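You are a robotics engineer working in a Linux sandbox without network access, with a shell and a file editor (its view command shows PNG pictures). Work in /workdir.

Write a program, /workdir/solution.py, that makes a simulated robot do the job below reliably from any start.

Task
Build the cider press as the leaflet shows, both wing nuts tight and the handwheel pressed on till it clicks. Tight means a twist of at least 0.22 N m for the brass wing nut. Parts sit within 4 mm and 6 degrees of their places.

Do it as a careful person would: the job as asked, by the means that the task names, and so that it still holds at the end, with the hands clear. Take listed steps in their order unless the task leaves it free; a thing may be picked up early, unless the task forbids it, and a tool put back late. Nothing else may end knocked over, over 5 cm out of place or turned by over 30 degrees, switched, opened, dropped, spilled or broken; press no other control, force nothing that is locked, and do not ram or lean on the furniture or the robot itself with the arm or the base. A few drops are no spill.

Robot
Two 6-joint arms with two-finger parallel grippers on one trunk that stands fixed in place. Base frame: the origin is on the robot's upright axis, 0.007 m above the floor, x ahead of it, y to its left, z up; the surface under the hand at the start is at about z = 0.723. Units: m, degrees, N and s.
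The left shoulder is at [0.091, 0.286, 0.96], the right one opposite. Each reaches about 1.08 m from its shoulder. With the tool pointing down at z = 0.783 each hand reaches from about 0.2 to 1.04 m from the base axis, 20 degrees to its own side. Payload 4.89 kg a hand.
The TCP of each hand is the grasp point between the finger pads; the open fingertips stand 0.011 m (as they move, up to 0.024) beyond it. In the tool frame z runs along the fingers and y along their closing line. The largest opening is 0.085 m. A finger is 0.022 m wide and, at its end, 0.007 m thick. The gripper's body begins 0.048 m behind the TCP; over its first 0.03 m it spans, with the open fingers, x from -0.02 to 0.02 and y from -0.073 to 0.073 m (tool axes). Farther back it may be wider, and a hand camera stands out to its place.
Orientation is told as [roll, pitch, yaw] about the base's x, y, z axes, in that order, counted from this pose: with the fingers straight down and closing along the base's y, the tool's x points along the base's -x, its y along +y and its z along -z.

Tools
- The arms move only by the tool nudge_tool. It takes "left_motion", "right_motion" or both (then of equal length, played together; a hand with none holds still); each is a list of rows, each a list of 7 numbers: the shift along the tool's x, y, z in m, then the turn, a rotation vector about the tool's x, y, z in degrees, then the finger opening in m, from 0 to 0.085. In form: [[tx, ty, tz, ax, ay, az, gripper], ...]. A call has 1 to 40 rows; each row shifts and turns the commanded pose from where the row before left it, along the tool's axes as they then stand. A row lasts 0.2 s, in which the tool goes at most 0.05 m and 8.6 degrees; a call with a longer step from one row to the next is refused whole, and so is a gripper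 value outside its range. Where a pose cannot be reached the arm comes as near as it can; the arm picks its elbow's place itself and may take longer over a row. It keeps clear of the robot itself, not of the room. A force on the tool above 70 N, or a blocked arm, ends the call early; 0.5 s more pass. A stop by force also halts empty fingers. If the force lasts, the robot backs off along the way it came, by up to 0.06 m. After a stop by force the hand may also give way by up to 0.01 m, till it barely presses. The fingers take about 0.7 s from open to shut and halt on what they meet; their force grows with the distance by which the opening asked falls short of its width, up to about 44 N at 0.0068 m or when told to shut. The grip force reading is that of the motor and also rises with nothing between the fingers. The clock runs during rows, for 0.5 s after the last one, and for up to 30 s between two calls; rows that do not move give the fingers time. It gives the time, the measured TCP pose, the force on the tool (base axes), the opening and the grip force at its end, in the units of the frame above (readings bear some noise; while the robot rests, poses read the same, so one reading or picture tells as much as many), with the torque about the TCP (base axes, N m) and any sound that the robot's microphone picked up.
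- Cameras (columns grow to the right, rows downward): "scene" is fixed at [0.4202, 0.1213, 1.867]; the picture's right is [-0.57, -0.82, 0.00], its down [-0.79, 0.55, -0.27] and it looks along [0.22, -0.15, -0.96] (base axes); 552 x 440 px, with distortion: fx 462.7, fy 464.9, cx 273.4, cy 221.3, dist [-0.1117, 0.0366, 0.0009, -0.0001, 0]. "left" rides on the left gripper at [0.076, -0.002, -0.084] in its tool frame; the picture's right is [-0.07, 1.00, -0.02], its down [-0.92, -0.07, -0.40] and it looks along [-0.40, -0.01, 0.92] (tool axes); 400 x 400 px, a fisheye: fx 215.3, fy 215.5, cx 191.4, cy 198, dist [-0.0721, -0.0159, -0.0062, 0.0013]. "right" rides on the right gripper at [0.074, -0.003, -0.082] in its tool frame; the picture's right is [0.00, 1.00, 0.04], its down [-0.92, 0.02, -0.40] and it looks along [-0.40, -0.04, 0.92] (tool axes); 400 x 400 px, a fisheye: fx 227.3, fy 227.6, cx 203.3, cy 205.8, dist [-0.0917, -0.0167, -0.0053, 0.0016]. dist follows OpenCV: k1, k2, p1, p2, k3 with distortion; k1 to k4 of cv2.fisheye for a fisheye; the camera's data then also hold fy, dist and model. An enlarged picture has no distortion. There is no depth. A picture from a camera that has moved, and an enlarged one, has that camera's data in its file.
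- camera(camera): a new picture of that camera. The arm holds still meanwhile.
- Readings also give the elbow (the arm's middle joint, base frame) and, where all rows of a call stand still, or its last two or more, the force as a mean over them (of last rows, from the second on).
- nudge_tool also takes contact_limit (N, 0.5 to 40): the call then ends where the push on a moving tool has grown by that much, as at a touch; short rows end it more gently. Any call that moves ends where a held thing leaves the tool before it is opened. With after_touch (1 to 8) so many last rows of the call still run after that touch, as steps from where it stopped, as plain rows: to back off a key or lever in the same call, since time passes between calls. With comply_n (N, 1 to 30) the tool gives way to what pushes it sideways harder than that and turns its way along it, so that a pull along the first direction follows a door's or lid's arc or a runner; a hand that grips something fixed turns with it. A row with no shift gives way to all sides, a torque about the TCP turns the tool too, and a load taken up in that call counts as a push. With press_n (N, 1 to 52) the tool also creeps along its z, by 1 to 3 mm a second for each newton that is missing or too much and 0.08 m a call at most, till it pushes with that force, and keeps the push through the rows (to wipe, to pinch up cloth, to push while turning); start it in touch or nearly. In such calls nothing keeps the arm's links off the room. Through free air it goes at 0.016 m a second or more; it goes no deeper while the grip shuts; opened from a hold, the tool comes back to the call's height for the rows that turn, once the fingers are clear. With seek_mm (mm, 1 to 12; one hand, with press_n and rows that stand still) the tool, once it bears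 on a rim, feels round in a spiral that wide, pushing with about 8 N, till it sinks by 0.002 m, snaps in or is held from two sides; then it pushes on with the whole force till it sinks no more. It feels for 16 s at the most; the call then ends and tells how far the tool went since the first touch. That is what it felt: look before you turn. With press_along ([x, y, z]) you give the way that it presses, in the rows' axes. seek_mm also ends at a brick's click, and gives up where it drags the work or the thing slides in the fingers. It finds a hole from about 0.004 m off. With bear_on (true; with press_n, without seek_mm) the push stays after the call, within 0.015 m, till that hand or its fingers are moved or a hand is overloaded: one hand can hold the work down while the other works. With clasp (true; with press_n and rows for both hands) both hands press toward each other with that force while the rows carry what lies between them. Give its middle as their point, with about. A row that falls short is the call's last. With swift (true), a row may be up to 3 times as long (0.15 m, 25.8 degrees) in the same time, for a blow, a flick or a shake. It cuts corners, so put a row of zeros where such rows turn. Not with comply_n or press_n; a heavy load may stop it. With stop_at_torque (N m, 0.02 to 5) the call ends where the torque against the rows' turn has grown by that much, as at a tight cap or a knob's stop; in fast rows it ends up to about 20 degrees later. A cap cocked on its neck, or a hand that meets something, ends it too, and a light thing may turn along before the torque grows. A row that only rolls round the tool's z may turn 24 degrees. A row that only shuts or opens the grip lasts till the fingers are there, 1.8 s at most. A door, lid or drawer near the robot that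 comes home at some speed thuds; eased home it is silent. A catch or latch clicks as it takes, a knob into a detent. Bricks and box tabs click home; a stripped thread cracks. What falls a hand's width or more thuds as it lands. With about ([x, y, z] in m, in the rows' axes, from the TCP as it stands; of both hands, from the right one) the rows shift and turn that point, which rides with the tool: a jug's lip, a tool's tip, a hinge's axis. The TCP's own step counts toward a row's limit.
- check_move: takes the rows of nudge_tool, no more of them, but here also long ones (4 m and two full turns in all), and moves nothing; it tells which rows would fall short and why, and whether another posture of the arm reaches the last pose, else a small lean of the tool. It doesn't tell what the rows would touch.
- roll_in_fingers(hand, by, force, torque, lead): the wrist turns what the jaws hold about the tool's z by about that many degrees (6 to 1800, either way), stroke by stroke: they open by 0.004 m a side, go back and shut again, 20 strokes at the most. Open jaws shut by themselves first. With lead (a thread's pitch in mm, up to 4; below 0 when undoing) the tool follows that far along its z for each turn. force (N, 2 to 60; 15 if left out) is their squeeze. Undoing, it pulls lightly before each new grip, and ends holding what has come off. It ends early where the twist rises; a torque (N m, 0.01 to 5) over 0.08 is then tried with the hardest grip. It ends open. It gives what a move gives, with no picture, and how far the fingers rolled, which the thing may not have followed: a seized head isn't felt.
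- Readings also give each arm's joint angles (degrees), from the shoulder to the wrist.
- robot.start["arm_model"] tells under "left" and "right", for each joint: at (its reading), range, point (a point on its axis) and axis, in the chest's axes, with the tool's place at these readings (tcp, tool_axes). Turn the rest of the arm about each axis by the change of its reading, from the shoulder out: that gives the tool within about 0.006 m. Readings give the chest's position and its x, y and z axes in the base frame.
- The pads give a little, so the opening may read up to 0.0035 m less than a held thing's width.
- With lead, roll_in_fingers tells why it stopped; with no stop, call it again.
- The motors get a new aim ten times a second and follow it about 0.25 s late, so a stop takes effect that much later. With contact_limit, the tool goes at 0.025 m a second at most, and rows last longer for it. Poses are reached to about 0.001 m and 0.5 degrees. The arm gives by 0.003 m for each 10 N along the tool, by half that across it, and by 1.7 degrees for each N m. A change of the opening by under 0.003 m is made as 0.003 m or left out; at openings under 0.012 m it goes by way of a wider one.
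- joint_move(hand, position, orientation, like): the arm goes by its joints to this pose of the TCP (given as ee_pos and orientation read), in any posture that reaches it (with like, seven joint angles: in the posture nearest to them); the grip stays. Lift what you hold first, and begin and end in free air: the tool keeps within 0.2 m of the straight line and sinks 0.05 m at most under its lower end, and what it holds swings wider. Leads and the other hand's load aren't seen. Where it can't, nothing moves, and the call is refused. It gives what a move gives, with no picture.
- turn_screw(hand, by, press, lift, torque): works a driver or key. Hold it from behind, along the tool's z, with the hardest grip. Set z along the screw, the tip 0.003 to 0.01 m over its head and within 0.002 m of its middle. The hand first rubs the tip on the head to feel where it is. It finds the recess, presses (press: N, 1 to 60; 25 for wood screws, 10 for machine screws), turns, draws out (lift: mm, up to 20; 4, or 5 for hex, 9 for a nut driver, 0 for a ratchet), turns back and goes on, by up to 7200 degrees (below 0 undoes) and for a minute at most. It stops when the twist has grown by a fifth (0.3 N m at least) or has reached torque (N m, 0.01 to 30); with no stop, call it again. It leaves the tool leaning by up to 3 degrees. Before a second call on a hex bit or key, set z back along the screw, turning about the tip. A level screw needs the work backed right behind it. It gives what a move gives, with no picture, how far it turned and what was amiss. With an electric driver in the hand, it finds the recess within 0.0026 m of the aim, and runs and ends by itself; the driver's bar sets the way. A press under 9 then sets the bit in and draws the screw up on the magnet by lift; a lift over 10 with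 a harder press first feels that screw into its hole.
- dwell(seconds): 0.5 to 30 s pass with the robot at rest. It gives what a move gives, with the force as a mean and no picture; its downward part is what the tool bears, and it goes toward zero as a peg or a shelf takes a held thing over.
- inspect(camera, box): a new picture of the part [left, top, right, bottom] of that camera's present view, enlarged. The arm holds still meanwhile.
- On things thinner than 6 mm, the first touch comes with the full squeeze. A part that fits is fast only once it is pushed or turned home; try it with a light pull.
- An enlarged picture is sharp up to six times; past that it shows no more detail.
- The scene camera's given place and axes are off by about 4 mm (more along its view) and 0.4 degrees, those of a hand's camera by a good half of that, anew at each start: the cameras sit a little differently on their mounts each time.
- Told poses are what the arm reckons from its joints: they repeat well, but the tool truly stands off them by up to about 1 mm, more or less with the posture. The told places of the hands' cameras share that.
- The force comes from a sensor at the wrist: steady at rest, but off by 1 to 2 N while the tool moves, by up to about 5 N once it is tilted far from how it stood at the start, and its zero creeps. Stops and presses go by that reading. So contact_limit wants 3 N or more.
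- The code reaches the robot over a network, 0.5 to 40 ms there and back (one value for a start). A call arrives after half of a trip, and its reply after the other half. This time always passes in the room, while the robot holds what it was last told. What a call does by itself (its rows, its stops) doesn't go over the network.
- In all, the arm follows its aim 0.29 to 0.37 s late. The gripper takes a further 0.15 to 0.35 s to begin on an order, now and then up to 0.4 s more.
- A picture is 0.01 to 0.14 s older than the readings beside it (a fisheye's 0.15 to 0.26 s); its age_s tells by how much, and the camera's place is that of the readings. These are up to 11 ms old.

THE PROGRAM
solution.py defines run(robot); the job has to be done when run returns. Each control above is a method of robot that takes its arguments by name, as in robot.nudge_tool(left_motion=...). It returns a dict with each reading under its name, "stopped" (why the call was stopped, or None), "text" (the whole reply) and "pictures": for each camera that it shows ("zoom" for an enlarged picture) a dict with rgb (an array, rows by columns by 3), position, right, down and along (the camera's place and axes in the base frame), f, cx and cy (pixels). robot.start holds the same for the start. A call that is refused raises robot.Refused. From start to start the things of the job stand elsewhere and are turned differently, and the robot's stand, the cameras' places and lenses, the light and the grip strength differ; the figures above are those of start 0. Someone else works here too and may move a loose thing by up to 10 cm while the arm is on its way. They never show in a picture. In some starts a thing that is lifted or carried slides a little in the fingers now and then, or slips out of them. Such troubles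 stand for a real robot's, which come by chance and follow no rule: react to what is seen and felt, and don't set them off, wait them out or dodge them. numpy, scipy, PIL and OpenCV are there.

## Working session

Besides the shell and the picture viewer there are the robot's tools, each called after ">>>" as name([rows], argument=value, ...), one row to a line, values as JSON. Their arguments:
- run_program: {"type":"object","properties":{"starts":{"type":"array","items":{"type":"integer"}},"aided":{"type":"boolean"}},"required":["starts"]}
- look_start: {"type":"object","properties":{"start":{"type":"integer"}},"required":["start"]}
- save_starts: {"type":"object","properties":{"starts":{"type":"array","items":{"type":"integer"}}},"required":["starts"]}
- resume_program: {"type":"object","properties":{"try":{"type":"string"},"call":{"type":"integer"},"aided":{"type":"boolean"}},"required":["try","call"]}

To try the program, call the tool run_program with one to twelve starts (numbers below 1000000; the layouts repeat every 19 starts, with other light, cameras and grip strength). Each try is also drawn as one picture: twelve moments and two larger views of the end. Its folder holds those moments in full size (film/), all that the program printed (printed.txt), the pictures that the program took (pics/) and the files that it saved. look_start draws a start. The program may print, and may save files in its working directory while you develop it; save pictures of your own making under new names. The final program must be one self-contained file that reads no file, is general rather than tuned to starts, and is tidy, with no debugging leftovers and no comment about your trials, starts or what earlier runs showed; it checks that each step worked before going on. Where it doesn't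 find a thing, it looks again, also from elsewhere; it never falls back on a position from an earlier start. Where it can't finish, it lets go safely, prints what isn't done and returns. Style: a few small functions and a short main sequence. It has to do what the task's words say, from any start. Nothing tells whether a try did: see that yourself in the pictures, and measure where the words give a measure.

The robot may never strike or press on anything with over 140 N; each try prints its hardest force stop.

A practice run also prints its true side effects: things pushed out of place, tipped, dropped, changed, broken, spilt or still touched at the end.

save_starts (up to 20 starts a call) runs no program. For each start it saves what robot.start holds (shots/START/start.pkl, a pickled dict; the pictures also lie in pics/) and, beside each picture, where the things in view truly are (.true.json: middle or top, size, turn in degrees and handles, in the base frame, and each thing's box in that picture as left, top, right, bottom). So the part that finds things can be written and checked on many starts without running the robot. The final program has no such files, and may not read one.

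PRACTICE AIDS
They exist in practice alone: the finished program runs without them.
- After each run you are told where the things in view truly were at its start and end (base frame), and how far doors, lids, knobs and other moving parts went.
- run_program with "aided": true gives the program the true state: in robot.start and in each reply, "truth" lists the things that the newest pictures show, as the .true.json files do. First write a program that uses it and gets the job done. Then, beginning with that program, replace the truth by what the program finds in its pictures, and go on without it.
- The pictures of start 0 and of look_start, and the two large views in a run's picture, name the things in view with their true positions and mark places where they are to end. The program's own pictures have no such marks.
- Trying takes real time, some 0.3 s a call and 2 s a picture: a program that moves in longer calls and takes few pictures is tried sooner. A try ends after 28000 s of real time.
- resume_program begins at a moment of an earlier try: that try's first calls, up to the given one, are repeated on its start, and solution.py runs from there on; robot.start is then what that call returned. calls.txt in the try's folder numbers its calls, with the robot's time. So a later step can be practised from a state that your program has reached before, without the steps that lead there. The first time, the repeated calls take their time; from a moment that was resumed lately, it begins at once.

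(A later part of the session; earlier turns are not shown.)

```bash
cd /workdir && cat src/10_geometry.py src/20_vision.py src/25_shapes.py src/30_arm.py
```

```text
"""Builds the cider press of the leaflet. Lengths are in mm, angles in degrees, poses are 4 x 4 matrices."""
from collections import namedtuple
from contextlib import contextmanager
from copy import copy
from functools import cache
from itertools import product

import cv2
import numpy as np
from numpy.linalg import inv, norm
from scipy.spatial import cKDTree
from scipy.spatial.transform import Rotation


class Trouble(Exception):
    """A step didn't go as it should."""


@contextmanager
def reported():
    """Prints a trouble and goes on after the block."""
    try:
        yield
    except Trouble as trouble:
        print("Trouble:", trouble)


def one_way_or_another(action, *ways):
    """Tries the action in these ways till one meets no trouble."""
    for way in ways[:-1]:
        with reported():
            return action(way)
    return action(ways[-1])


# ---------------------------------------------------------------- geometry

X, Y, Z = np.eye(3)


def unit(v):
    return v / (norm(v, axis=-1, keepdims=True) + 1e-12)


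def shift(v):
    pose = np.eye(4)
    pose[:3, 3] = v
    return pose


def turn(rotation_vector):
    pose = np.eye(4)
    pose[:3, :3] = cv2.Rodrigues(np.radians(np.asarray(rotation_vector, float)))[0]
    return pose


def twist(v):
    """The pose of a shift (first three numbers) and a rotation vector (last three)."""
    return shift(v[:3]) @ turn(v[3:6])


def untwist(pose):
    return np.r_[pose[:3, 3], Rotation.from_matrix(pose[:3, :3]).as_rotvec(degrees=True)]


def frame(origin, z, x):
    """The pose with this z axis whose x axis is as near to x as can be."""
    pose = shift(origin)
    y = unit(np.cross(z, x))
    pose[:3, :3] = np.c_[np.cross(y, unit(z)), y, unit(z)]
    return pose


def apply(pose, points):
    return np.asarray(points, float) @ pose[:3, :3].T + pose[:3, 3]


def polar(degrees):
    a = np.radians(degrees)
    return np.stack([np.cos(a), np.sin(a), 0 * a], -1)


def heading(v):
    return np.degrees(np.arctan2(v[..., 1], v[..., 0]))


def dot(a, b):
    return (a * b).sum(-1)


def angle(a, b):
    return np.degrees(np.arccos(np.clip(dot(unit(a), unit(b)), -1, 1)))


def spaced(a, b, gap):
    return np.linspace(a, b, int(np.ceil(norm(np.subtract(b, a)) / gap)) + 1)


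# ---------------------------------------------------------------- pictures
# An outline is an array with one row for each point on an edge: the point, the edge's direction, and
# 1 where the left side of the edge is known to be the brighter one (else 0).

def line(a, b, count, bright_left=0):
    a, b = np.asarray(a, float), np.asarray(b, float)
    along = (np.arange(count)[:, None] + 1) / (count + 1)
    return np.c_[a + along * (b - a), np.tile(unit(b - a), (count, 1)), np.full(count, bright_left)]


def circle(radius, z, count, bright_inside=0, start=0, span=360):
    a = start + (np.arange(count) + 0.5) * span / count
    way = -1 if bright_inside < 0 else 1
    return np.c_[radius * polar(a) + z * Z, way * polar(a + 90), np.full(count, abs(bright_inside))]


def moved(pose, outline):
    return np.c_[apply(pose, outline[:, :3]), outline[:, 3:6] @ pose[:3, :3].T, outline[:, 6]]


def scaled(scale, outline):
    return outline * [scale, scale, scale, 1, 1, 1, 1]


class View:
    """A picture with its camera; fix corrects the told pose of the camera."""

    def __init__(self, picture, fix=np.eye(4)):
        self.lens = picture
        self.pose = frame(1000 * np.array(picture["position"]), picture["along"], picture["right"]) @ fix
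        self.eye = self.pose[:3, 3]
        self.rgb = cv2.GaussianBlur(np.asarray(picture["rgb"], np.float32), (0, 0), 0.8)
        self.clear = np.pad(np.ones_like(self.rgb[2:, 2:, 0]), 1)

    def project(self, points):
        return project(self.lens, self.pose, points)

    def sample(self, image, pixels):
        return cv2.remap(image, pixels.astype(np.float32), None, cv2.INTER_LINEAR, borderMode=cv2.BORDER_REPLICATE)

    def without(self, things):
        """The view with these things blanked out."""
        view = copy(self)
        view.clear, cloud = self.clear.copy(), np.vstack([thing.cloud for thing in things])
        radius = int(3.5 * self.lens["f"] / norm(cloud - self.eye, axis=1).min())
        for pixel in self.project(cloud).clip(-999, 999).astype(int).tolist():
            cv2.circle(view.clear, pixel, radius, 0, -1)
        return view

    def share(self, points):
        """The share of these points that is in sight."""
        return self.sample(self.clear, self.project(points)[None]).mean()

    def match(self, outline, reach):
        """For each point, the best edge within reach (mm): its pixel, normal and contrast, and if it is in sight."""
        pixels = self.project(outline[:, :3])
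        along = unit(self.project(outline[:, :3] + 0.1 * outline[:, 3:6]) - pixels)
        left = along[:, ::-1] * [1, -1]
        reach = np.maximum(reach * self.lens["f"] / norm(outline[:, :3] - self.eye, axis=1), 1.5)[:, None]
        steps = np.arange(-np.ceil(reach.max()) - 1, np.ceil(reach.max()) + 1.1, 0.5)
        across = pixels[:, None] + steps[:, None] * left[:, None]
        profile = sum(self.sample(self.rgb, across + k * along[:, None]) for k in (-3, -1, 1, 3)) / 4
        slope, steps = profile[:, 2:] - profile[:, :-2], steps[2:-2]
        slope = norm(slope, axis=2) * np.where((outline[:, 6:] > 0) & (slope.sum(2) < 0), 0, 1)
        before, peak, after = slope[:, :-2], slope[:, 1:-1], slope[:, 2:]
        contrast = (peak - slope.min(1, keepdims=True)) * (peak >= before) * (peak >= after) * (abs(steps) <= reach)
        contrast = contrast / (norm(profile[:, 2:-2], axis=2) + 30)
        best = np.arange(len(pixels)), np.argmax(np.sqrt(contrast) * np.exp(-0.5 * (steps / reach) ** 2), 1)
        fine = 0.25 * (before - after)[best] / np.minimum((before - 2 * peak + after)[best], -1e-6)
        offset = steps[best[1]] + np.clip(fine, -0.25, 0.25)
        in_sight = self.sample(self.clear, across).min(1) > 0.99
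        return pixels + offset[:, None] * left, left, contrast[best] * in_sight, in_sight


def project(lens, pose, points):
    x, y, z = np.moveaxis((points - pose[:3, 3]) @ pose[:3, :3], -1, 0)
    if lens.get("model") == "fisheye":
        off_axis = np.arctan2(np.hypot(x, y), z)
        gain = off_axis * np.polyval([*lens["dist"][::-1], 1], off_axis ** 2) / (np.hypot(x, y) + 1e-9)
        x, y = x * gain, y * gain
    else:
        x, y = x / np.maximum(z, 1), y / np.maximum(z, 1)
        if lens.get("model") == "radial":
            k1, k2, p1, p2, k3 = lens["dist"]
            r2 = np.minimum(x * x + y * y, 1.5)
            gain = np.polyval([k3, k2, k1, 1], r2) + 2 * (p1 * y + p2 * x)
            x, y = x * gain + p2 * r2, y * gain + p1 * r2
    return np.stack([lens["f"] * x + lens["cx"], lens.get("fy", lens["f"]) * y + lens["cy"]], -1)


def fit(views, outline_of, spread, reaches, start=None, wander=0):
    """Finds the numbers x (near zero, within about spread) that lay outline_of(x, view) on the pictures' edges.

    Each view may be off to the side by about wander. Returns x and each view's support for the outline."""
    spread = np.asarray(spread, float)
    free, drifts = np.flatnonzero(spread), np.zeros((len(views), 2))
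    x = np.zeros(len(spread)) if start is None else np.array(start, float)
    laid = lambda x, view: moved(shift(wander * view.pose[:3, :2] @ drifts[views.index(view)]), outline_of(x, view))
    for reach in reaches:
        slopes, misses, trust = [], [], []
        for view, own in zip(views, np.eye(len(views))):
            outline = laid(x, view)
            found, normal, contrast, _ = view.match(outline, reach)
            in_mm = normal * norm(outline[:, :3] - view.eye, axis=1)[:, None] / view.lens["f"]
            here = view.project(outline[:, :3])
            nearby = view.project(np.array([laid(x + 0.001 * step, view)[:, :3] for step in np.diag(spread)[free]]))
            slopes.append(np.c_[dot(nearby - here, in_mm).T / 0.001, np.kron(own, wander * normal)])
            misses.append(dot(found - here, in_mm))
            trust.append(np.clip(contrast / 0.03, 0, 1) ** 2)
        slopes, misses, trust = np.vstack(slopes), np.concatenate(misses), np.concatenate(trust)
        so_far = np.r_[x[free] / spread[free], drifts.ravel()]
        step = 0 * so_far
        for tolerance in reach * np.array([1, 0.5, 0.3, 0.2, 0.2]):
            weighted = slopes.T * trust / (1 + ((misses - slopes @ step) / tolerance) ** 2) ** 2 / (0.3 + tolerance) ** 2
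            step = np.linalg.solve(weighted @ slopes + np.eye(len(step)), weighted @ misses - so_far)
        x[free] += step[:len(free)] * spread[free]
        drifts += step[len(free):].reshape(-1, 2)
    return x, [support(view, laid(x, view)) for view in views]


def align(view, outline, spread, reaches):
    """The shift that lays the outline on this view's edges, and the view's support for it."""
    x, shares = fit([view], lambda x, _: moved(shift(x), outline), [spread] * 3, reaches)
    return x, shares[0]


def support(view, outline, tolerance=0.5):
    """The share of the outline in sight that lies on an edge, with edges of all directions counting alike."""
    found, normal, contrast, in_sight = view.match(outline, 2 * tolerance)
    pixel = norm(outline[:, :3] - view.eye, axis=1) / view.lens["f"]
    near = norm(found - view.project(outline[:, :3]), axis=1) * pixel < np.maximum(tolerance, 0.8 * pixel)
    hit, seen = (normal.T * weight @ normal for weight in (near * np.clip(contrast / 0.008 - 0.8, 0, 1), in_sight))
    return np.sqrt(abs(np.linalg.det(hit) / np.linalg.det(seen + np.eye(2))))


def ground(centre, half, step):
    """A level grid of points; rows run along x and columns along y."""
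    u, v = np.meshgrid(*[np.arange(-h, h + 0.1, step) for h in np.broadcast_to(half, 2)], indexing="ij")
    return centre + np.stack([u, v, 0 * u], -1)


def edge_field(views, grid, crisp=False):
    """The pictures' edges on a level grid, as cosine and sine of twice their direction; crisp leaves shadows out."""
    total, count, faint = 0, 0, 0.025 if crisp else 0.008
    for view in views:
        pixels = view.project(grid)
        rgb = cv2.GaussianBlur(view.sample(view.rgb, pixels), (0, 0), 0.8)
        detail = rgb - crisp * cv2.GaussianBlur(rgb, (0, 0), 2)
        du, dv = np.gradient(detail, axis=(0, 1)) / (norm(rgb, axis=2, keepdims=True) + 30)
        field = np.stack([dot(dv, dv) - dot(du, du), -2 * dot(du, dv)])
        in_sight = cv2.erode(view.sample(view.clear, pixels), np.ones((7, 7))) > 0.99
        total, count = total + field / (norm(field, axis=0) + faint ** 2) * in_sight, count + in_sight
    return (total / np.maximum(count, 2)).astype(np.float32)


def scan(field, grid, outline, yaws, count=1, apart=10):
    """The best poses on the grid for this outline, taken as flat: (score, pose)."""
    step, scores = norm(grid[1, 0] - grid[0, 0]), []
    for yaw in yaws:
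        turned = moved(turn(yaw * Z), outline)
        cells = np.rint(turned[:, :2] / step).astype(int)
        half = abs(cells).max()
        stencil = np.zeros((2, 2 * half + 1, 2 * half + 1), np.float32)
        for layer, value in zip(stencil, (turned[:, 3] ** 2 - turned[:, 4] ** 2, 2 * turned[:, 3] * turned[:, 4])):
            np.add.at(layer, tuple((cells + half).T), value / (turned[:, 3:5] ** 2).sum())
        scores.append(sum(cv2.filter2D(f, -1, s, borderType=cv2.BORDER_CONSTANT) for f, s in zip(field, stencil)))
    scores = np.array(scores)
    return [(score, shift(grid[i, j]) @ turn(yaws[scores[:, i, j].argmax()] * Z))
            for score, (i, j) in peaks(scores.max(0), count, apart / step)]


def peaks(scores, count, apart):
    scores = scores.copy()
    for _ in range(count):
        cell = np.unravel_index(scores.argmax(), scores.shape)
        yield scores[cell], cell
        cv2.circle(scores, (int(cell[1]), int(cell[0])), int(apart), -9, -1)


def green(rgb):
    return (rgb[..., 1] - np.maximum(rgb[..., 0], rgb[..., 2]) > 0.12 * (rgb[..., 1] + 10)).astype(np.float32)


# ---------------------------------------------------------------- shapes

class Tube:
    """An upright cylinder, hollow if inner is more than 0."""

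    def __init__(self, inner, outer, low, high, y=0):
        self.inner, self.outer, self.low, self.high, self.axis = inner, outer, low, high, y * Y
        self.edges = np.vstack([circle(r, z, int(12 + 0.7 * r)) for r in (inner, outer) if r for z in (low, high)])
        rings = product(spaced(inner, outer, 10), spaced(low, high, 8))
        self.cloud = self.axis + np.vstack([circle(r, z, int(r) + 2)[:, :3] for r, z in rings])

    def gap(self, points):
        radius, z = np.hypot(points[..., 0], points[..., 1] - self.axis[1]), points[..., 2]
        return np.max([(self.inner or -self.outer) - radius, radius - self.outer, self.low - z, z - self.high], 0)

    def outline(self, eye):
        eye, edges = eye - self.axis, [self.edges]
        if self.high - self.low >= 8 and norm(eye[:2]) > self.outer + 0.2 * abs(eye[2] - self.high):
            half = np.degrees(np.arccos(self.outer / norm(eye[:2])))
            flanks = self.outer * polar(heading(eye) + np.array([half, -half]))
            edges += [line(p + self.low * Z, p + self.high * Z, 6) for p in flanks]
        return moved(shift(self.axis), np.vstack(edges))


class Slab:
    """A convex polygon in x and z (corners anticlockwise) that reaches from one y to another."""

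    def __init__(self, corners, ys):
        corners = np.insert(np.array(corners, float), 1, 0, axis=1)
        following = np.roll(corners, -1, axis=0)
        outward = unit(np.cross(Y, following - corners))
        self.normals, self.levels = np.vstack([outward, Y, -Y]), np.r_[(corners * outward).sum(1), max(ys), -min(ys)]
        ends = [(a + y * Y, b + y * Y) for a, b in zip(corners, following) for y in ys]
        ends += [(a + ys[0] * Y, a + ys[1] * Y) for a in corners]
        self.edges = np.vstack([line(a, b, int(1.7 * norm(b - a) ** 0.5)) for a, b in ends])
        self.cloud = np.vstack([spaced(a, b, 4) for a, b in ends])

    def gap(self, points):
        return (self.normals @ points.T - self.levels[:, None]).max(0)

    def outline(self, eye):
        return self.edges


def box(xs, ys, zs):
    return Slab([(xs[0], zs[0]), (xs[1], zs[0]), (xs[1], zs[1]), (xs[0], zs[1])], ys)


class Bar:
    """An upright box with rounded edges."""

    def __init__(self, size, radius):
        self.centre, self.core, self.radius = size[2] / 2 * Z, np.divide(size, 2) - radius, radius
        self.edges = box(*np.outer(self.core, (-1, 1))).edges
        self.cloud = box(*np.outer(self.core + 0.85 * radius, (-1, 1))).cloud + self.centre

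    def gap(self, points):
        out = abs(points - self.centre) - self.core
        return norm(np.maximum(out, 0), axis=-1) + np.minimum(out.max(-1), 0) - 0.99 * self.radius

    def outline(self, eye):
        points, along = self.edges[:, :3], self.edges[:, 3:6]
        outward = unit(np.sign(points) * (abs(along) < 0.5))
        aside = unit(np.cross(along, eye - self.centre - points))
        aside *= np.sign(dot(aside, outward))[:, None]
        grazed = (aside * outward >= 0).all(1, keepdims=True)
        return np.c_[self.centre + points + self.radius * np.where(grazed, aside, outward), self.edges[:, 3:]]


class Shape:
    """Solids with their edges, further marks on them, and bulk (solids whose edges aren't known well)."""

    def __init__(self, scale, solids, marks=(), bulk=()):
        self.scale, self.solids, self.marks, self.body = scale, solids, list(marks), solids + list(bulk)
        self.points = scale * np.vstack([solid.cloud for solid in self.body])
        self.centre, self.half = (self.points.min(0) + self.points.max(0)) / 2, np.ptp(self.points, axis=0) / 2
        self.pose, self.support = np.eye(4), 0

    def at(self, pose):
        placed = copy(self)
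        placed.pose, placed.support = pose, 0
        return placed

    @property
    def cloud(self):
        return apply(self.pose, self.points)

    @property
    def middle(self):
        return apply(self.pose, self.centre)

    def gap(self, points, far=30):
        """About how far each point is outside the shape (below 0: inside), up to far."""
        gaps, local = np.full(points.shape[:-1], float(far)), apply(inv(self.pose), points)
        near = (abs(local - self.centre) < self.half + far).all(-1)
        if near.any():
            local = local[near] / self.scale
            gaps[near] = np.minimum(self.scale * np.min([solid.gap(local) for solid in self.body], 0), far)
        return gaps

    def outline(self, view, others=()):
        """The edges that neither the shape itself nor the others hide from this view."""
        eye = apply(inv(self.pose), view.eye) / self.scale
        edges = moved(self.pose, scaled(self.scale, np.vstack([s.outline(eye) for s in self.solids] + self.marks)))
        rays = edges[:, None, :3] + np.r_[0.5:8:1, 9:200:2.5][:, None] * unit(view.eye - edges[:, None, :3])
        seen = self.gap(rays, 0).min(1) >= 0
        for other in others:
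            seen[seen] = other.gap(rays[seen, 3:], 1).min(1) > 0.5
        return edges[seen]

    def refined(self, views, spread, reaches, others=(), pivot=None):
        """The shape, fitted to the views by shifts and turns in the pivot's axes."""
        pivot = shift(self.middle) if pivot is None else pivot
        found, x = self, np.zeros(6)
        for stage in (reaches, (1.5, 1)):
            outlines = {view: moved(inv(pivot @ twist(x)), found.outline(view, others)) for view in views}
            views = [view for view in views if len(outlines[view])]
            if not views:
                return self.at(self.pose)
            x, shares = fit(views, lambda x, view: moved(pivot @ twist(x), outlines[view]), spread, stage, x, 0.3)
            found = self.at(pivot @ twist(x) @ inv(pivot) @ self.pose)
        found.support = np.average(shares, weights=[len(outlines[v]) * v.share(found.cloud) + 1 for v in views])
        return found


@cache
def hand(opening):
    """The gripper with its camera and the wrist, in the tool's frame."""
    tip, pad = tip_depth(opening), opening / 2
    finger = [(11, (pad, pad + 7), (tip - 38, tip)), (11, (pad + 5, pad + 13.5), (tip - 45, tip - 6)),
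              (15, (pad + 5, pad + 33), (tip - 62, tip - 42))]
    return Shape(1, [box((-x, x), side * np.array(ys), zs) for x, ys, zs in finger for side in (1, -1)] + [
        box((-20, 20), (-70, 70), (-90, -47)), box((-57, -30), (-17, 17), (-127, -77)), Tube(0, 43, -140, -88)])


CAMERA = Shape(1, [box((36, 99), (-18, 18), (-128, -78))])


# ---------------------------------------------------------------- arms

DOWN = turn(180 * Y)
OPEN = 85
STRETCH = 811


def tip_depth(opening):
    """How far the fingertips stand beyond the TCP."""
    return np.sqrt(57.15 ** 2 - (opening / 2 - 5.7) ** 2) - 33


class Arm:
    def __init__(self, robot, name):
        self.robot, self.name = robot, name
        self.side = 1 if name == "left" else -1
        self.shoulder = np.array([60, 420 * self.side, 960])
        self.read(robot.start)
        self.aim, self.opening, self.held = self.at, min(self.width, OPEN), None
        self.home = shift([520, 480 * self.side, 1100]) @ DOWN
        self.lens = robot.start["pictures"][name]
        self.mount, self.fix = inv(self.at) @ View(self.lens).pose, np.eye(4)

    def read(self, reply):
        self.reply = reply
        self.at = shift(1000 * np.array(reply[self.name + "_ee_pos"]))
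        self.at[:3, :3] = Rotation.from_euler("xyz", reply[self.name + "_orientation"], degrees=True).as_matrix()
        self.at = self.at @ DOWN
        self.force = np.array(reply[self.name + "_wrist_force"])
        self.torque = np.array(reply[self.name + "_wrist_torque"])
        self.width = 1000 * reply[self.name + "_width"]

    @property
    def hand(self):
        return hand(round(self.width)).at(self.at)

    def load(self, pose):
        """The held part, were the hand at this pose."""
        if not self.held:
            raise Trouble(f"a part has slipped out of the {self.name} hand")
        return self.held.at(pose @ self.held.pose)

    def wrist(self, point, z):
        """The last wrist joint, the direction in which the wrist reaches it, and the normal of the arm's plane."""
        joint = point - 242 * z
        out = joint - self.shoulder
        askew = np.degrees(np.arcsin(np.minimum(134 / norm(out[..., :2], axis=-1), 1)))
        plane = polar(heading(out) + self.side * askew + 90)
        return joint, unit(np.cross(z, plane)), plane

    def stretch(self, pose):
        """The distance from the shoulder to the end of the forearm."""
        joint, outward, plane = self.wrist(pose[..., :3, 3], pose[..., :3, 2])
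        return norm(np.cross(joint - 100 * outward - self.shoulder, plane), axis=-1)

    def bones(self, pose):
        """Points along the middle of the wrist and of the forearm's end."""
        joint, outward, plane = self.wrist(pose[:3, 3], pose[:3, 2])
        bend = joint - 100 * outward
        forearm = bend - plane * dot(bend - self.shoulder, plane)
        chain = [apply(pose, -150 * Z), joint, bend, forearm, forearm + 0.25 * (self.shoulder + 200 * Z - forearm)]
        return np.vstack([spaced(a, b, 30) for a, b in zip(chain, chain[1:])])

    def posed(self, point, z, spin):
        return frame(point, z, -self.wrist(point, z)[1]) @ turn(spin * Z)

    def spin(self, pose):
        """The angle of the last joint."""
        outward = self.wrist(pose[..., :3, 3], pose[..., :3, 2])[1]
        return np.degrees(np.arctan2(dot(outward, pose[..., :3, 1]), -dot(outward, pose[..., :3, 0])))

    def ascent(self, pose, rise):
        """Poses from this one upward, drawn toward the shoulder where they would be out of reach."""
        inward = np.arange(0, 300, 3)[:, None] * unit((self.shoulder - pose[:3, 3]) * [1, 1, 0])
        shifts = spaced(0 * Z, rise * Z, 25)[:, None] + inward
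        poses = np.tile(pose, shifts.shape[:2] + (1, 1))
        poses[..., :3, 3] += shifts
        return [row[within.argmax()] for row, within in zip(poses, self.stretch(poses) < STRETCH)]

    def path(self, start, goal, pace):
        """Poses, a row apart, on a straight way that keeps the last joint within its range."""
        ends = np.array([np.r_[pose[:3, 3], pose[:3, 2], self.spin(pose)] for pose in (start, goal)])
        for count in range(int(norm(ends[1, :3] - ends[0, :3]) / pace) + 1, 1000):
            steps = np.linspace(*ends, count + 1)
            poses = [self.posed(s[:3], unit(s[3:6]), s[6]) for s in steps]
            if all(np.trace(a[:3, :3].T @ b[:3, :3]) > 1 + 2 * polar(8.3)[0] for a, b in zip(poses, poses[1:])):
                return poses[1:]

    def play(self, poses, **options):
        """Plays one row for each pose; returns why it was stopped, or None."""
        for first in range(0, len(poses), 40):
            batch = poses[first:first + 40]
            steps = [untwist(inv(a) @ b) for a, b in zip([self.aim] + batch, batch)]
            rows = [np.r_[step[:3] / 1000, step[3:], self.opening / 1000].tolist() for step in steps]
            try:
                self.read(self.robot.nudge_tool(**{self.name + "_motion": rows}, **options))
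            except self.robot.Refused as refusal:
                raise Trouble(f"a move of the {self.name} hand was refused: {refusal}")
            self.aim = self.commanded(batch[-1])
            if "left the tool" in (self.reply["stopped"] or "") or self.width < 1:
                self.held = None
            if self.reply["stopped"]:
                return self.reply["stopped"]

    def commanded(self, asked):
        """The pose from which the robot will count the next row."""
        if "row's line" in (self.reply["stopped"] or ""):
            way = unit(asked[:3, 3] - self.aim[:3, 3])
            return shift(way * (way @ (self.at - asked)[:3, 3])) @ asked
        miss = untwist(inv(asked) @ self.at)
        if self.reply["stopped"] or norm(miss[:3]) > 1.2 or norm(miss[3:]) > 0.5:
            return self.at
        return asked @ twist(0.3 * miss)

    def move(self, *goals, pace=45, rest=1, **options):
        poses = [self.aim]
        for goal in goals:
            poses += self.path(poses[-1], goal, pace)
        return self.play(poses[1:] + poses[-1:] * rest, **options)

    def go(self, *goals, **options):
        """Moves, and makes sure that the hand has arrived."""
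        for way in (goals, goals[-1:]):
            if stopped := self.move(*way, **options):
                raise Trouble(f"the {self.name} hand was {stopped}")
            if norm(untwist(inv(goals[-1]) @ self.at)) < 3:
                return
        raise Trouble(f"the {self.name} hand didn't arrive")

    def roll(self, by, step, **options):
        return self.play([self.aim @ turn(a * Z) for a in spaced(0, by, step)[1:]], **options)

    def grip(self, opening):
        self.opening = float(np.clip(opening, 0, OPEN))
        self.play([self.aim] * 2)

    def look(self, points, margin=5):
        """An enlarged view of these points from where the hand is."""
        return zoom(self.robot, self.name, self.lens, self.at @ self.mount @ self.fix, self.fix, points, margin)

    def viewpoint(self, target, distance, slant=0, aside=0, spin=0):
        """A pose from which the camera sees the target clear of the fingers; slanted more where reach is short."""
        for slant in range(slant, 70, 2):
            pose = turn(heading(target - self.shoulder) * Z) @ turn([aside, -slant, 0]) @ turn(spin * Z)
            eye = target + distance * pose[:3, 2]
            pose = shift(eye) @ pose @ turn(10 * Y) @ DOWN @ shift(-self.mount[:3, 3])
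            if self.stretch(pose) < STRETCH - 10:
                break
        return pose


def zoom(robot, camera, lens, pose, fix, points, margin):
    pixels = project(lens, pose, points)
    pad = margin * lens["f"] / norm(points - pose[:3, 3], axis=1).max()
    size = np.array(np.shape(lens["rgb"])[1::-1])
    low = np.clip(pixels.min(0) - pad, 0.12 * size, 0.88 * size - 30)
    high = np.clip(pixels.max(0) + pad, low + 30, 0.88 * size)
    return View(robot.inspect(camera=camera, box=np.r_[low, high].tolist())["pictures"]["zoom"], fix)
```

```bash
cd /workdir && cat src/40_press.py src/50_parts.py src/55_find.py
```

```text
# ---------------------------------------------------------------- the press's base
# Sizes are those of a press with 100 mm staves; the press at hand is larger or smaller by its scale.
# The base's frame lies on the board under the ring's middle, with y toward the left post.

TRAY_FLOOR, RIM_TOP, RING_TOP, POST_OUT, POST_SHOULDER, POST_TIP = 18, 28.6, 37, 109.5, 157, 183


def ring_outline():
    """The top edges of the twelve pockets and of the tray round them."""
    inner, near, far, outer, half = 46.3, 50.1, 60.4, 63.8, 10.8
    edges = [((outer, -17), (outer, 17), 4), ((inner, 12), (inner, -12), 4), ((near, -half), (near, half), 4),
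             ((far, half), (far, -half), 4), ((near, half), (far, half), 2), ((far, -half), (near, -half), 2)]
    pocket = np.vstack([line([*a, 0], [*b, 0], count, 1) for a, b, count in edges])
    rim = [circle(78.7, RIM_TOP - RING_TOP, 48, -1), circle(83.5, RIM_TOP - RING_TOP, 48)]
    return np.vstack([moved(turn(a * Z), pocket) for a in range(15, 360, 30)] + rim)


def pad_outline():
    """The edges of the open fingers' pads, in the tool's frame."""
    one = np.vstack([line([11, 43.87, 7], [11, 43.87, -24], 10, 1), line([11, 48.94, -24], [11, 48.94, 2], 10, 1),
                     line([-8, 42.5, 11], [8, 42.5, 11], 10, 1), line([-11, 42.5, -22], [-11, 42.5, 7], 10, 1)])
    return np.vstack([one, one * [1, -1, 1, -1, 1, -1, 1]])


RING, PADS = ring_outline(), pad_outline()


def green_disc(view, grid):
    """Where the round green tray is on the grid."""
    step = norm(grid[1, 0] - grid[0, 0])
    radius = norm(ground(np.zeros(3), 96, step), axis=2)
    inside, around = radius < 80, (radius > 85) & (radius < 96)
    stencil = inside / inside.sum() - 0.4 * around / around.sum()
    score, cell = next(peaks(cv2.filter2D(green(view.sample(view.rgb, view.project(grid))), -1, stencil), 1, 1))
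    if score < 0.5:
        raise Trouble("the press's base is not in sight")
    return grid[cell]


def survey_ring(arm, near, distance):
    """Corrects the hand camera's mount; returns the pose of the ring's top and the press's scale."""
    views = []
    for slant, aside, spin in ((35, 0, 0), (10, 25, 80), (10, -25, -80), (0, 0, 0)):
        arm.move(arm.viewpoint(near, distance + slant + abs(aside), slant, aside, spin), rest=2)
        if not views:
            arm.fix = arm.fix @ mount_by_pads(arm.look(apply(arm.at, PADS[:, :3])), arm.at)
        views.insert(0, arm.look(near + 85 * polar(np.arange(0, 360, 30))))
    fix, ring, scale = calibrate(views, arm.look(apply(arm.at, PADS[:, :3])), arm.at, *rough_ring(views, near))
    arm.fix = arm.fix @ fix
    return ring, scale


def mount_by_pads(view, tool):
    outline_of = lambda x, v: moved(shift(-view.pose[:3, :3] @ x) @ tool, PADS)
    fits = [fit([view], outline_of, [3, 3, 3], (3, 2, 1.5, 1), start) for start in product((-4, 0, 4), repeat=3)]
    return shift(max(fits, key=lambda found: found[1])[0])


def rough_ring(views, near):
    """The ring as the first view shows it, at the depth and scale on which the other views agree."""
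    grid = ground(green_disc(views[0], ground(near, 120, 1.5)), 100, 1)
    _, ring = scan(edge_field(views[:1], grid), grid, RING, range(-15, 15, 2))[0]
    x, _ = fit(views[:1], lambda x, v: moved(ring @ twist(x), RING), [30, 30, 30, 0, 0, 30], (4, 3, 2, 1))
    ring = ring @ twist(x)
    ray = ring[:3, 3] - views[0].eye

    def agreement(scale):
        outline = moved(shift(ray * (scale - 1)) @ ring, scaled(scale, RING))
        return sum(align(view, outline, 1, (2.5, 1))[1] for view in views[1:])

    scale = max(np.arange(0.9, 1.1, 0.008), key=agreement)
    return shift(ray * (scale - 1)) @ ring, scale


def calibrate(views, pads, tool, ring, scale):
    """Fits the error of the camera's mount, the ring's pose and the scale to the views of the ring and of the pads."""
    def outline_of(x, view):
        undo = view.pose @ inv(twist(x[:6])) @ inv(view.pose)
        if view is pads:
            return moved(undo @ tool @ twist(x[13:19]), PADS)
        wander = x[19:].reshape(-1, 3)[views.index(view)]
        return moved(undo @ shift(wander) @ ring @ twist(x[6:12]), scaled(scale + x[12], RING))

    spread = np.r_[[1] * 3, [0.25] * 3, 10, 10, 10, 0, 0, 5, 0.03, [0.1] * 3, [0.05] * 3, [0.25] * 12]
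    x, shares = fit(views + [pads], outline_of, spread, (3, 2, 1.5, 1, 0.7))
    if min(shares) < 0.55:
        raise Trouble("the press's base can't be made out")
    return twist(x[:6]), ring @ twist(x[6:12]), scale + x[12]


def make_base(scale):
    posts = [Tube(0, radius, low, high, y) for y in (-POST_OUT, POST_OUT)
             for radius, low, high in ((7, 15, POST_SHOULDER), (4, POST_SHOULDER, POST_TIP))]
    feet = [box((-22.4, 22.4), ys, (0.5, 15)) for ys in ((78, 128), (-128, -78))]
    tray = [Tube(0, 83.4, 6.5, TRAY_FLOOR), Tube(78.8, 83.4, TRAY_FLOOR, RIM_TOP - 0.1),
            Tube(47, 65, TRAY_FLOOR, RING_TOP - 0.1), box((-112, -80), (-13, 13), (8, 25))]
    return Shape(scale, posts + feet, [moved(shift(RING_TOP * Z), RING)], tray)


def make_table(scale):
    """The board with its rails, the table under it, and the leaflet and the can behind it, in the base's frame."""
    rails = [box((x - 2.7, x + 2.7), ys, (0, 10)) for x in (-74, -57, -16.5, 0.5) for ys in ((178, 330), (-330, -178))]
    return Shape(scale, rails + [box((-112, 200), (-419, 419), (-50, 0)), box((-165, 600), (-800, 800), (-60, -12)),
                                 Slab([(232, -12), (600, -12), (600, 300), (300, 300)], (-800, 300))])


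# ---------------------------------------------------------------- the loose parts

Grip = namedtuple("Grip", "pose width opening cost firm")
Rest = namedtuple("Rest", "pose level")
UPRIGHT, ON_SIDE, ON_EDGE, UPSIDE_DOWN = np.eye(4), turn(90 * X), turn(90 * Y), turn(180 * X)
ROUND, HALVES = [turn(a * Z) for a in range(0, 360, 15)], [UPRIGHT, turn(180 * Z)]
PAD_CORNERS = [(depth, aside) for depth in (2.5, 4, 6) for aside in (0, -4.5, 4.5, -7, 7, -8.5, 8.5)]


class Part(Shape):
    """A kind of part: the turns that leave it alike, how deep it goes into its seat, how it lies and is gripped."""

    def __init__(self, name, turns, entry, *shape):
        super().__init__(*shape)
        self.name, self.turns, self.entry = name, np.array(turns), entry * self.scale
        self.rests, self.grips, self.landings = [], [], [UPRIGHT]

    def lies(self, orientation, level):
        """It may lie like this, with its plainest edges at this level."""
        self.rests.append(Rest(self.floored(orientation), level * self.scale))
        return self

    def floored(self, orientation):
        low = apply(orientation, self.points)[:, 2].min()
        return shift(-apply(orientation, self.centre) * [1, 1, 0] - low * Z) @ orientation

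    def gripped(self, point, closing, width, places, leans, cost=0, firm=True):
        """It may be gripped at this point, at these places on the pads (from the tip, from the middle line)."""
        width, across = width * self.scale, np.cross(closing, Z - 1e-3 * X)
        contact = frame(self.scale * np.array(point), np.cross(across, closing), across)
        for (depth, aside), lean, flip, spare in product(places, leans, HALVES, (12, 7)):
            pose = contact @ turn(lean * Y) @ shift([aside, 0, tip_depth(width) - depth]) @ flip @ DOWN
            doubt = 12 / depth + 12 / (11 - abs(aside)) + 25 / spare
            self.grips.append(Grip(pose, round(width), round(width) + spare, cost + doubt, firm))
        return self


def make_hoop(scale):
    part = Part("black foot hoop", ROUND, 19, scale, [Tube(68, 70.4, 0, 32.4)]).lies(UPRIGHT, 32)
    part.gripped((0, 69.2, 29), Y, 3, [(7.5, 0), (5.5, 0), (3.5, 0)], range(-20, 21, 10))
    return part.gripped((0, 69.2, 22), Y, 3, [(10, 0)], range(-50, 51, 10), firm=False)


def make_plate(scale):
    grooves = [circle(r, 6, int(r)) for r in (15.55, 17.55, 25, 27.05, 34.55, 36.5)]
    part = Part("drain plate", ROUND, 19, scale, [Tube(0, 44.7, 0, 6), Tube(0, 7.5, 6, 25.3)], grooves)
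    return part.lies(UPRIGHT, 6).gripped((0, 0, 19), Y, 15, [(10, 0), (7, 0), (4, 0)], range(-50, 51, 10))


def make_stave(scale):
    turns = HALVES + [shift(100 * scale * Z) @ UPSIDE_DOWN @ half for half in HALVES]
    part = Part("oak stave", turns, 19, scale, [Bar((21, 9.6, 100), 1.5)])
    part.lies(UPRIGHT, 100).lies(ON_SIDE, 9).lies(ON_EDGE, 21)
    for closing, width, cost in ((Y, 9.6, 0), (X, 21, 2)):
        part.gripped((0, 0, 88), closing, width, [(21, 0), (8, 0)], range(-40, 41, 5), cost)
        part.gripped((0, 0, 97), closing, width, [(2.5, 0)], [0], cost)
        for height in (85, 65):
            part.gripped((0, 0, height), closing, width, PAD_CORNERS, (-90, -60, -45, 45, 60, 90), cost + 100 / height)
    return part


def make_top_hoop(scale):
    part = Part("steel top hoop", ROUND, 13.4, scale, [Tube(62.8, 65.6, 0, 16.1), Tube(49.3, 65.6, 13.4, 16.1)])
    return part.lies(UPRIGHT, 16).gripped((0, 57, 14.7), Y, 16.8, [(10.7, 0), (7, 0)], range(-50, 51, 10))


def make_beam(scale):
    solids = [box((-123.5, 123.5), (-13.3, 13.3), (31.2, 45.7)), Tube(0, 44, 0, 8), Tube(0, 7.5, 70, 77),
              Tube(0, 4.3, 77, 88)]
    holes = [moved(shift(x * X), circle(4.5, 45.7, 14)) for x in (-POST_OUT, POST_OUT)]
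    part = Part("screw beam", HALVES, 26, scale, solids, holes, [Tube(0, 13, 45.7, 55), Tube(0, 5.5, 8, 70)])
    part.lies(UPRIGHT, 46).gripped((0, 0, 40), Y, 26.6, [(10, 0)], range(-40, 41, 10))
    for a in range(0, 180, 15):
        part.gripped((0, 0, 73.5), polar(a), 15, [(7, 0)], range(-60, 61, 5), 10)
    return part


def make_nut(scale):
    wing = [(8.5, 3), (15, 5.6), (20, 15.3), (18, 21), (11.5, 20.3), (6.3, 11)]
    solids = [Tube(4, 9, 0, 11), Slab(wing, (-2, 2)), Slab([(-x, z) for x, z in wing[::-1]], (-2, 2))]
    part = Part("wing nut", HALVES, 4.5, scale, solids).lies(UPRIGHT, 15).lies(ON_SIDE, 11).lies(turn(125 * X), 10)
    part.gripped((0, 0, 16), Y, 4, [(4, 0)], [0])
    part.gripped((0, 0, 15.3), X, 40, PAD_CORNERS, range(0, 151, 10), 5, False)
    for side in (1, -1):
        part.gripped((14.6 * side, 0, 15.7), (0.882, 0, -0.471 * side), 10.1, PAD_CORNERS, range(0, 151, 10), 0, False)
    part.landings.append(part.floored(turn(20 * X)))
    return part.gripped((0, 0, 10), Z, 20, [(4, 0), (6, 0)], range(40, 141, 10), 6, False)


def make_wheel(scale):
    solids = [Tube(22, 27.5, 14, 25), Tube(0, 22, 14, 20), Tube(0, 6.8, 20, 24), Tube(0, 11, 0, 14)]
    part = Part("handwheel", ROUND, 11, scale, solids).lies(UPRIGHT, 24)
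    return part.gripped((0, 0, 19.5), Y, 55, [(10, 0), (5, 0)], range(-60, 61, 10))


# ---------------------------------------------------------------- finding things

ABOVE = namedtuple("Camera", "eye")(2000 * Z)


class Bench:
    """What is known of the work place: the table, the press as far as it is built, and the loose parts."""

    def __init__(self, robot):
        self.arms = [Arm(robot, "left"), Arm(robot, "right")]
        self.robot, self.table, self.base = robot, None, None
        self.built, self.loose, self.doubted, self.missed = [], [], [], []

    def things(self, but=None):
        return [thing for thing in [self.base] + self.built + self.loose if thing is not but]

    def known(self):
        return [self.base] + self.built + well_seen(self.loose)

    def grid(self, height):
        return ground(apply(self.table.pose, [35, 0, height]), [260, 560], 1.5)

    def cover(self, but=None):
        """All that may hide a thing from a camera."""
        return self.things(but) + [arm.hand for arm in self.arms]

    def carried(self, pose):
        """The built parts, were the base at this pose."""
        return [part.at(pose @ inv(self.base.pose) @ part.pose) for part in self.built]

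    def nearer(self, point):
        return min(self.arms, key=lambda arm: norm(arm.shoulder - point))

    def other(self, arm):
        return self.arms[arm is self.arms[0]]


def survey(bench):
    """Finds the press's base, and with it the board on which it stands."""
    for arm in bench.arms:
        arm.move(arm.home)
    within_reach, found = ground(np.array([800, 50, 778]), [300, 500], 3), []
    picture = lambda camera: View(bench.robot.camera(camera=camera)["pictures"][camera])
    near = one_way_or_another(lambda camera: green_disc(picture(camera), within_reach), "scene", "left", "right")
    for arm in bench.arms:
        ring, scale = one_way_or_another(lambda distance: survey_ring(arm, near, distance), 360, 310, 400)
        found.append([*untwist(ring @ shift(-RING_TOP * scale * Z)), scale])
        arm.move(arm.home)
    *place, scale = np.mean(found, 0)
    bench.base, bench.table = make_base(scale).at(twist(place)), make_table(scale).at(twist(place))


def look_twice(bench, points, distance, aside):
    """Two views of these points from above, one from either side."""
    middle = points.mean(0)
    arm, views = call(bench, middle), []
    arm.opening = OPEN
    for way in (1, -1):
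        travel(bench, arm, arm.viewpoint(middle, distance, 8, way * aside, -heading(middle - arm.shoulder)))
        views.append(arm.look(points, 16))
    return views


def sweep(bench, kinds):
    """Looks over the whole table for parts of these kinds (a kind is listed once for each part)."""
    views = []
    for y, x in product((440, 230, 0, -230, -440), (-60, 140)):
        views += look_twice(bench, ground(apply(bench.table.pose, [x, y, 50]), [90, 105], 5).reshape(-1, 3), 380, 13)
    relocate(bench, seeing(views, bench.base, 0.1))
    bench.table = bench.table.refined(views, [3, 3, 0, 0, 0, 0.5], (5, 3, 2), bench.things(), bench.table.pose)
    found = [settled(bench, part, views) for part in bench.loose]
    for floors, blank in (((0, -11), True), ((0, -11), True), ((0, 20), False)):
        missing = sort_out(bench, kinds, found)
        unexplained = [view.without(bench.known()) for view in views] if blank and missing else views
        for kind, floor in product(missing, floors):
            places = sightings(bench, kind, unexplained, floor, kinds.count(kind) + 4)
            found += [settled(bench, part, views) for part in places]
    for kind in sort_out(bench, kinds, found):
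        found += [tumbled(bench, kind.at(shift(point - kind.centre)), views) for point in oddities(bench, views)]
    sort_out(bench, kinds, found)


def seeing(views, thing, share=0.4):
    return [view for view in views if view.share(thing.cloud) > share]


def named(parts, name):
    return [part for part in parts if part.name == name]


def well_seen(parts):
    return [part for part in parts if part.support > 0.52]


def relocate(bench, views):
    """Finds the press again, wherever it may have been pushed."""
    fitted = lambda pose: bench.base.at(pose).refined(views, [3, 3, 0, 0, 0, 2], (4, 3, 2), bench.carried(pose))
    base = fitted(bench.base.pose)
    if base.support < 0.5:
        grid, outline = ground(apply(base.pose, 20 * Z), 260, 1.5), base.at(shift(-20 * Z)).outline(ABOVE)
        places = scan(edge_field(views, grid, True), grid, outline[abs(outline[:, 2]) < 10], range(-40, 41, 2), 8, 4)
        base = max([base] + [fitted(pose @ shift(-20 * Z)) for _, pose in places], key=lambda base: base.support)
    if base.support > 0.35:
        bench.base, bench.built = base, bench.carried(base.pose)


def settled(bench, part, views):
    """The part as the views show it; it counts for less where a closer look has already found nothing."""
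    part = part.refined(seeing(views, part), [3, 3, 5, 10, 10, 10], (5, 4, 3, 2, 1.5), [bench.base] + bench.built)
    part.support -= 0.15 * sum(norm(part.middle - other.middle) < 10 for other in named(bench.doubted, part.name))
    return part


def sightings(bench, kind, views, floor, count):
    """Where the views show something like the part lying at this height over the board."""
    for rest in kind.rests:
        level, grid = shift(-rest.level * Z) @ rest.pose, bench.grid(floor + rest.level)
        outline = kind.at(level).outline(ABOVE)
        outline = outline[abs(outline[:, 2]) < 8]
        alike = sum(angle(rest.pose[2, :3], rest.pose[2, :3] @ t[:3, :3]) < 1 for t in kind.turns)
        yaws = [0] if alike == len(ROUND) else np.arange(0, 360 / alike, 220 / norm(outline[:, :2], axis=1).max())
        for score, pose in scan(edge_field(views, grid), grid, outline, yaws, count):
            if score > 0.2:
                yield kind.at(pose @ level)


def sort_out(bench, kinds, found):
    """Takes the best sightings that don't stand in each other as the loose parts; returns the kinds that fall short."""
    bench.loose, lying = [], lambda part: abs(part.pose[2, 2]) < 0.9
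    for part in sorted(found, key=lambda part: 0.15 * lying(part) - part.support):
        if part.support > 0.38 and len(named(bench.loose, part.name)) < len(named(kinds, part.name)):
            solid = bench.things() + [bench.table] * int(lying(part))
            if on_table(bench, part) and not any(clash(part, thing) for thing in solid):
                bench.loose.append(part)
    return [kind for kind in dict.fromkeys(kinds) if len(named(well_seen(bench.loose), kind.name)) < kinds.count(kind)]


def on_table(bench, part):
    """Whether the part rests on the table or on the press."""
    under = np.r_[part.middle[:2], bench.table.pose[2, 3] - 35]
    gaps = [thing.gap(part.cloud).min() for thing in [bench.table, bench.base] + bench.built]
    return gaps[0] > -6 and min(gaps) < 8 and bench.table.gap(under[None])[0] < -8


def clash(part, thing):
    return (np.mean(thing.gap(part.cloud + 3 * Z) < 0.5) > 0.2 or np.sum(part.gap(thing.cloud - 3 * Z) < -1.5) > 10
            or norm(part.middle - thing.middle) < 1.8 * part.half.min())


def oddities(bench, views):
    """Points on the table round which edges of several directions show that belong to no known thing."""
    grid, blur = bench.grid(6), lambda image: cv2.GaussianBlur(image, (0, 0), 7)
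    field = edge_field([view.without(bench.known() + [bench.table]) for view in views], grid, crisp=True)
    field *= (bench.table.gap(grid - 30 * Z) < 0) & (bench.table.gap(grid + [25, 0, 10]) > 0)
    corners = blur(norm(field, axis=0)) - 0.9 * np.hypot(*map(blur, field))
    return [grid[cell] for _, cell in peaks(corners, 4, 20)]


def tumbled(bench, hint, views):
    """The best sighting of the part lying any way up near the hint."""
    size, views, found = norm(hint.half), seeing(views, hint), [hint]
    grid = ground(np.zeros(3), 1.8 * size, size / 30)
    rolls = [0] if len(hint.turns) == len(ROUND) else range(0, 180, 20)
    lies = [turn(tip * X) @ turn(roll * Z) @ shift(-hint.centre) for tip in range(10, 180, 20) for roll in rolls]
    outlines = [hint.at(lie).outline(ABOVE) for lie in lies]
    for view in sorted(views, key=lambda view: -view.share(hint.middle + grid.reshape(-1, 3)))[:2]:
        plane = frame(hint.middle, view.eye - hint.middle, X)
        field = edge_field([view], apply(plane, grid))
        guesses = [(*scan(field, grid, outline, range(0, 360, 10))[0], lie) for outline, lie in zip(outlines, lies)]
        for _, pose, lie in sorted(guesses, key=lambda guess: -guess[0])[:6]:
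            found.append(in_depth(bench, hint.at(plane @ pose @ lie), view, views))
    return max(found, key=lambda part: part.support)


def in_depth(bench, part, view, views):
    """Moves a part that one view shows along its line of sight till the other views show it too."""
    part = part.refined([view], [3, 3, 3, 8, 8, 8], (3, 2), [bench.base] + bench.built)
    outlines = [(v, part.outline(v)) for v in views]
    lifts = [shift(way * unit(view.eye - part.middle)) for way in range(-20, 41, 2)]
    lift = max(lifts, key=lambda lift: sum(support(v, moved(lift, outline), 1) for v, outline in outlines))
    return settled(bench, part.at(lift @ part.pose), views)


def examine(bench, part):
    """Takes a closer look at a loose part."""
    views, cover = look_twice(bench, part.cloud, 260, 22), bench.cover(part) + [bench.table]
    nearby = [part] + [part.at(shift(7 * polar(a)) @ part.pose) for a in range(0, 360, 60)]
    seen = max((p.refined(views, [3, 3, 3, 8, 8, 8], (4, 3, 2, 1.5), cover) for p in nearby), key=lambda p: p.support)
    if seen.support < 0.42:
        bench.doubted.append(part)
        raise Trouble(f"the {part.name} isn't where it was")
    bench.loose[bench.loose.index(part)] = seen
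    return seen
```

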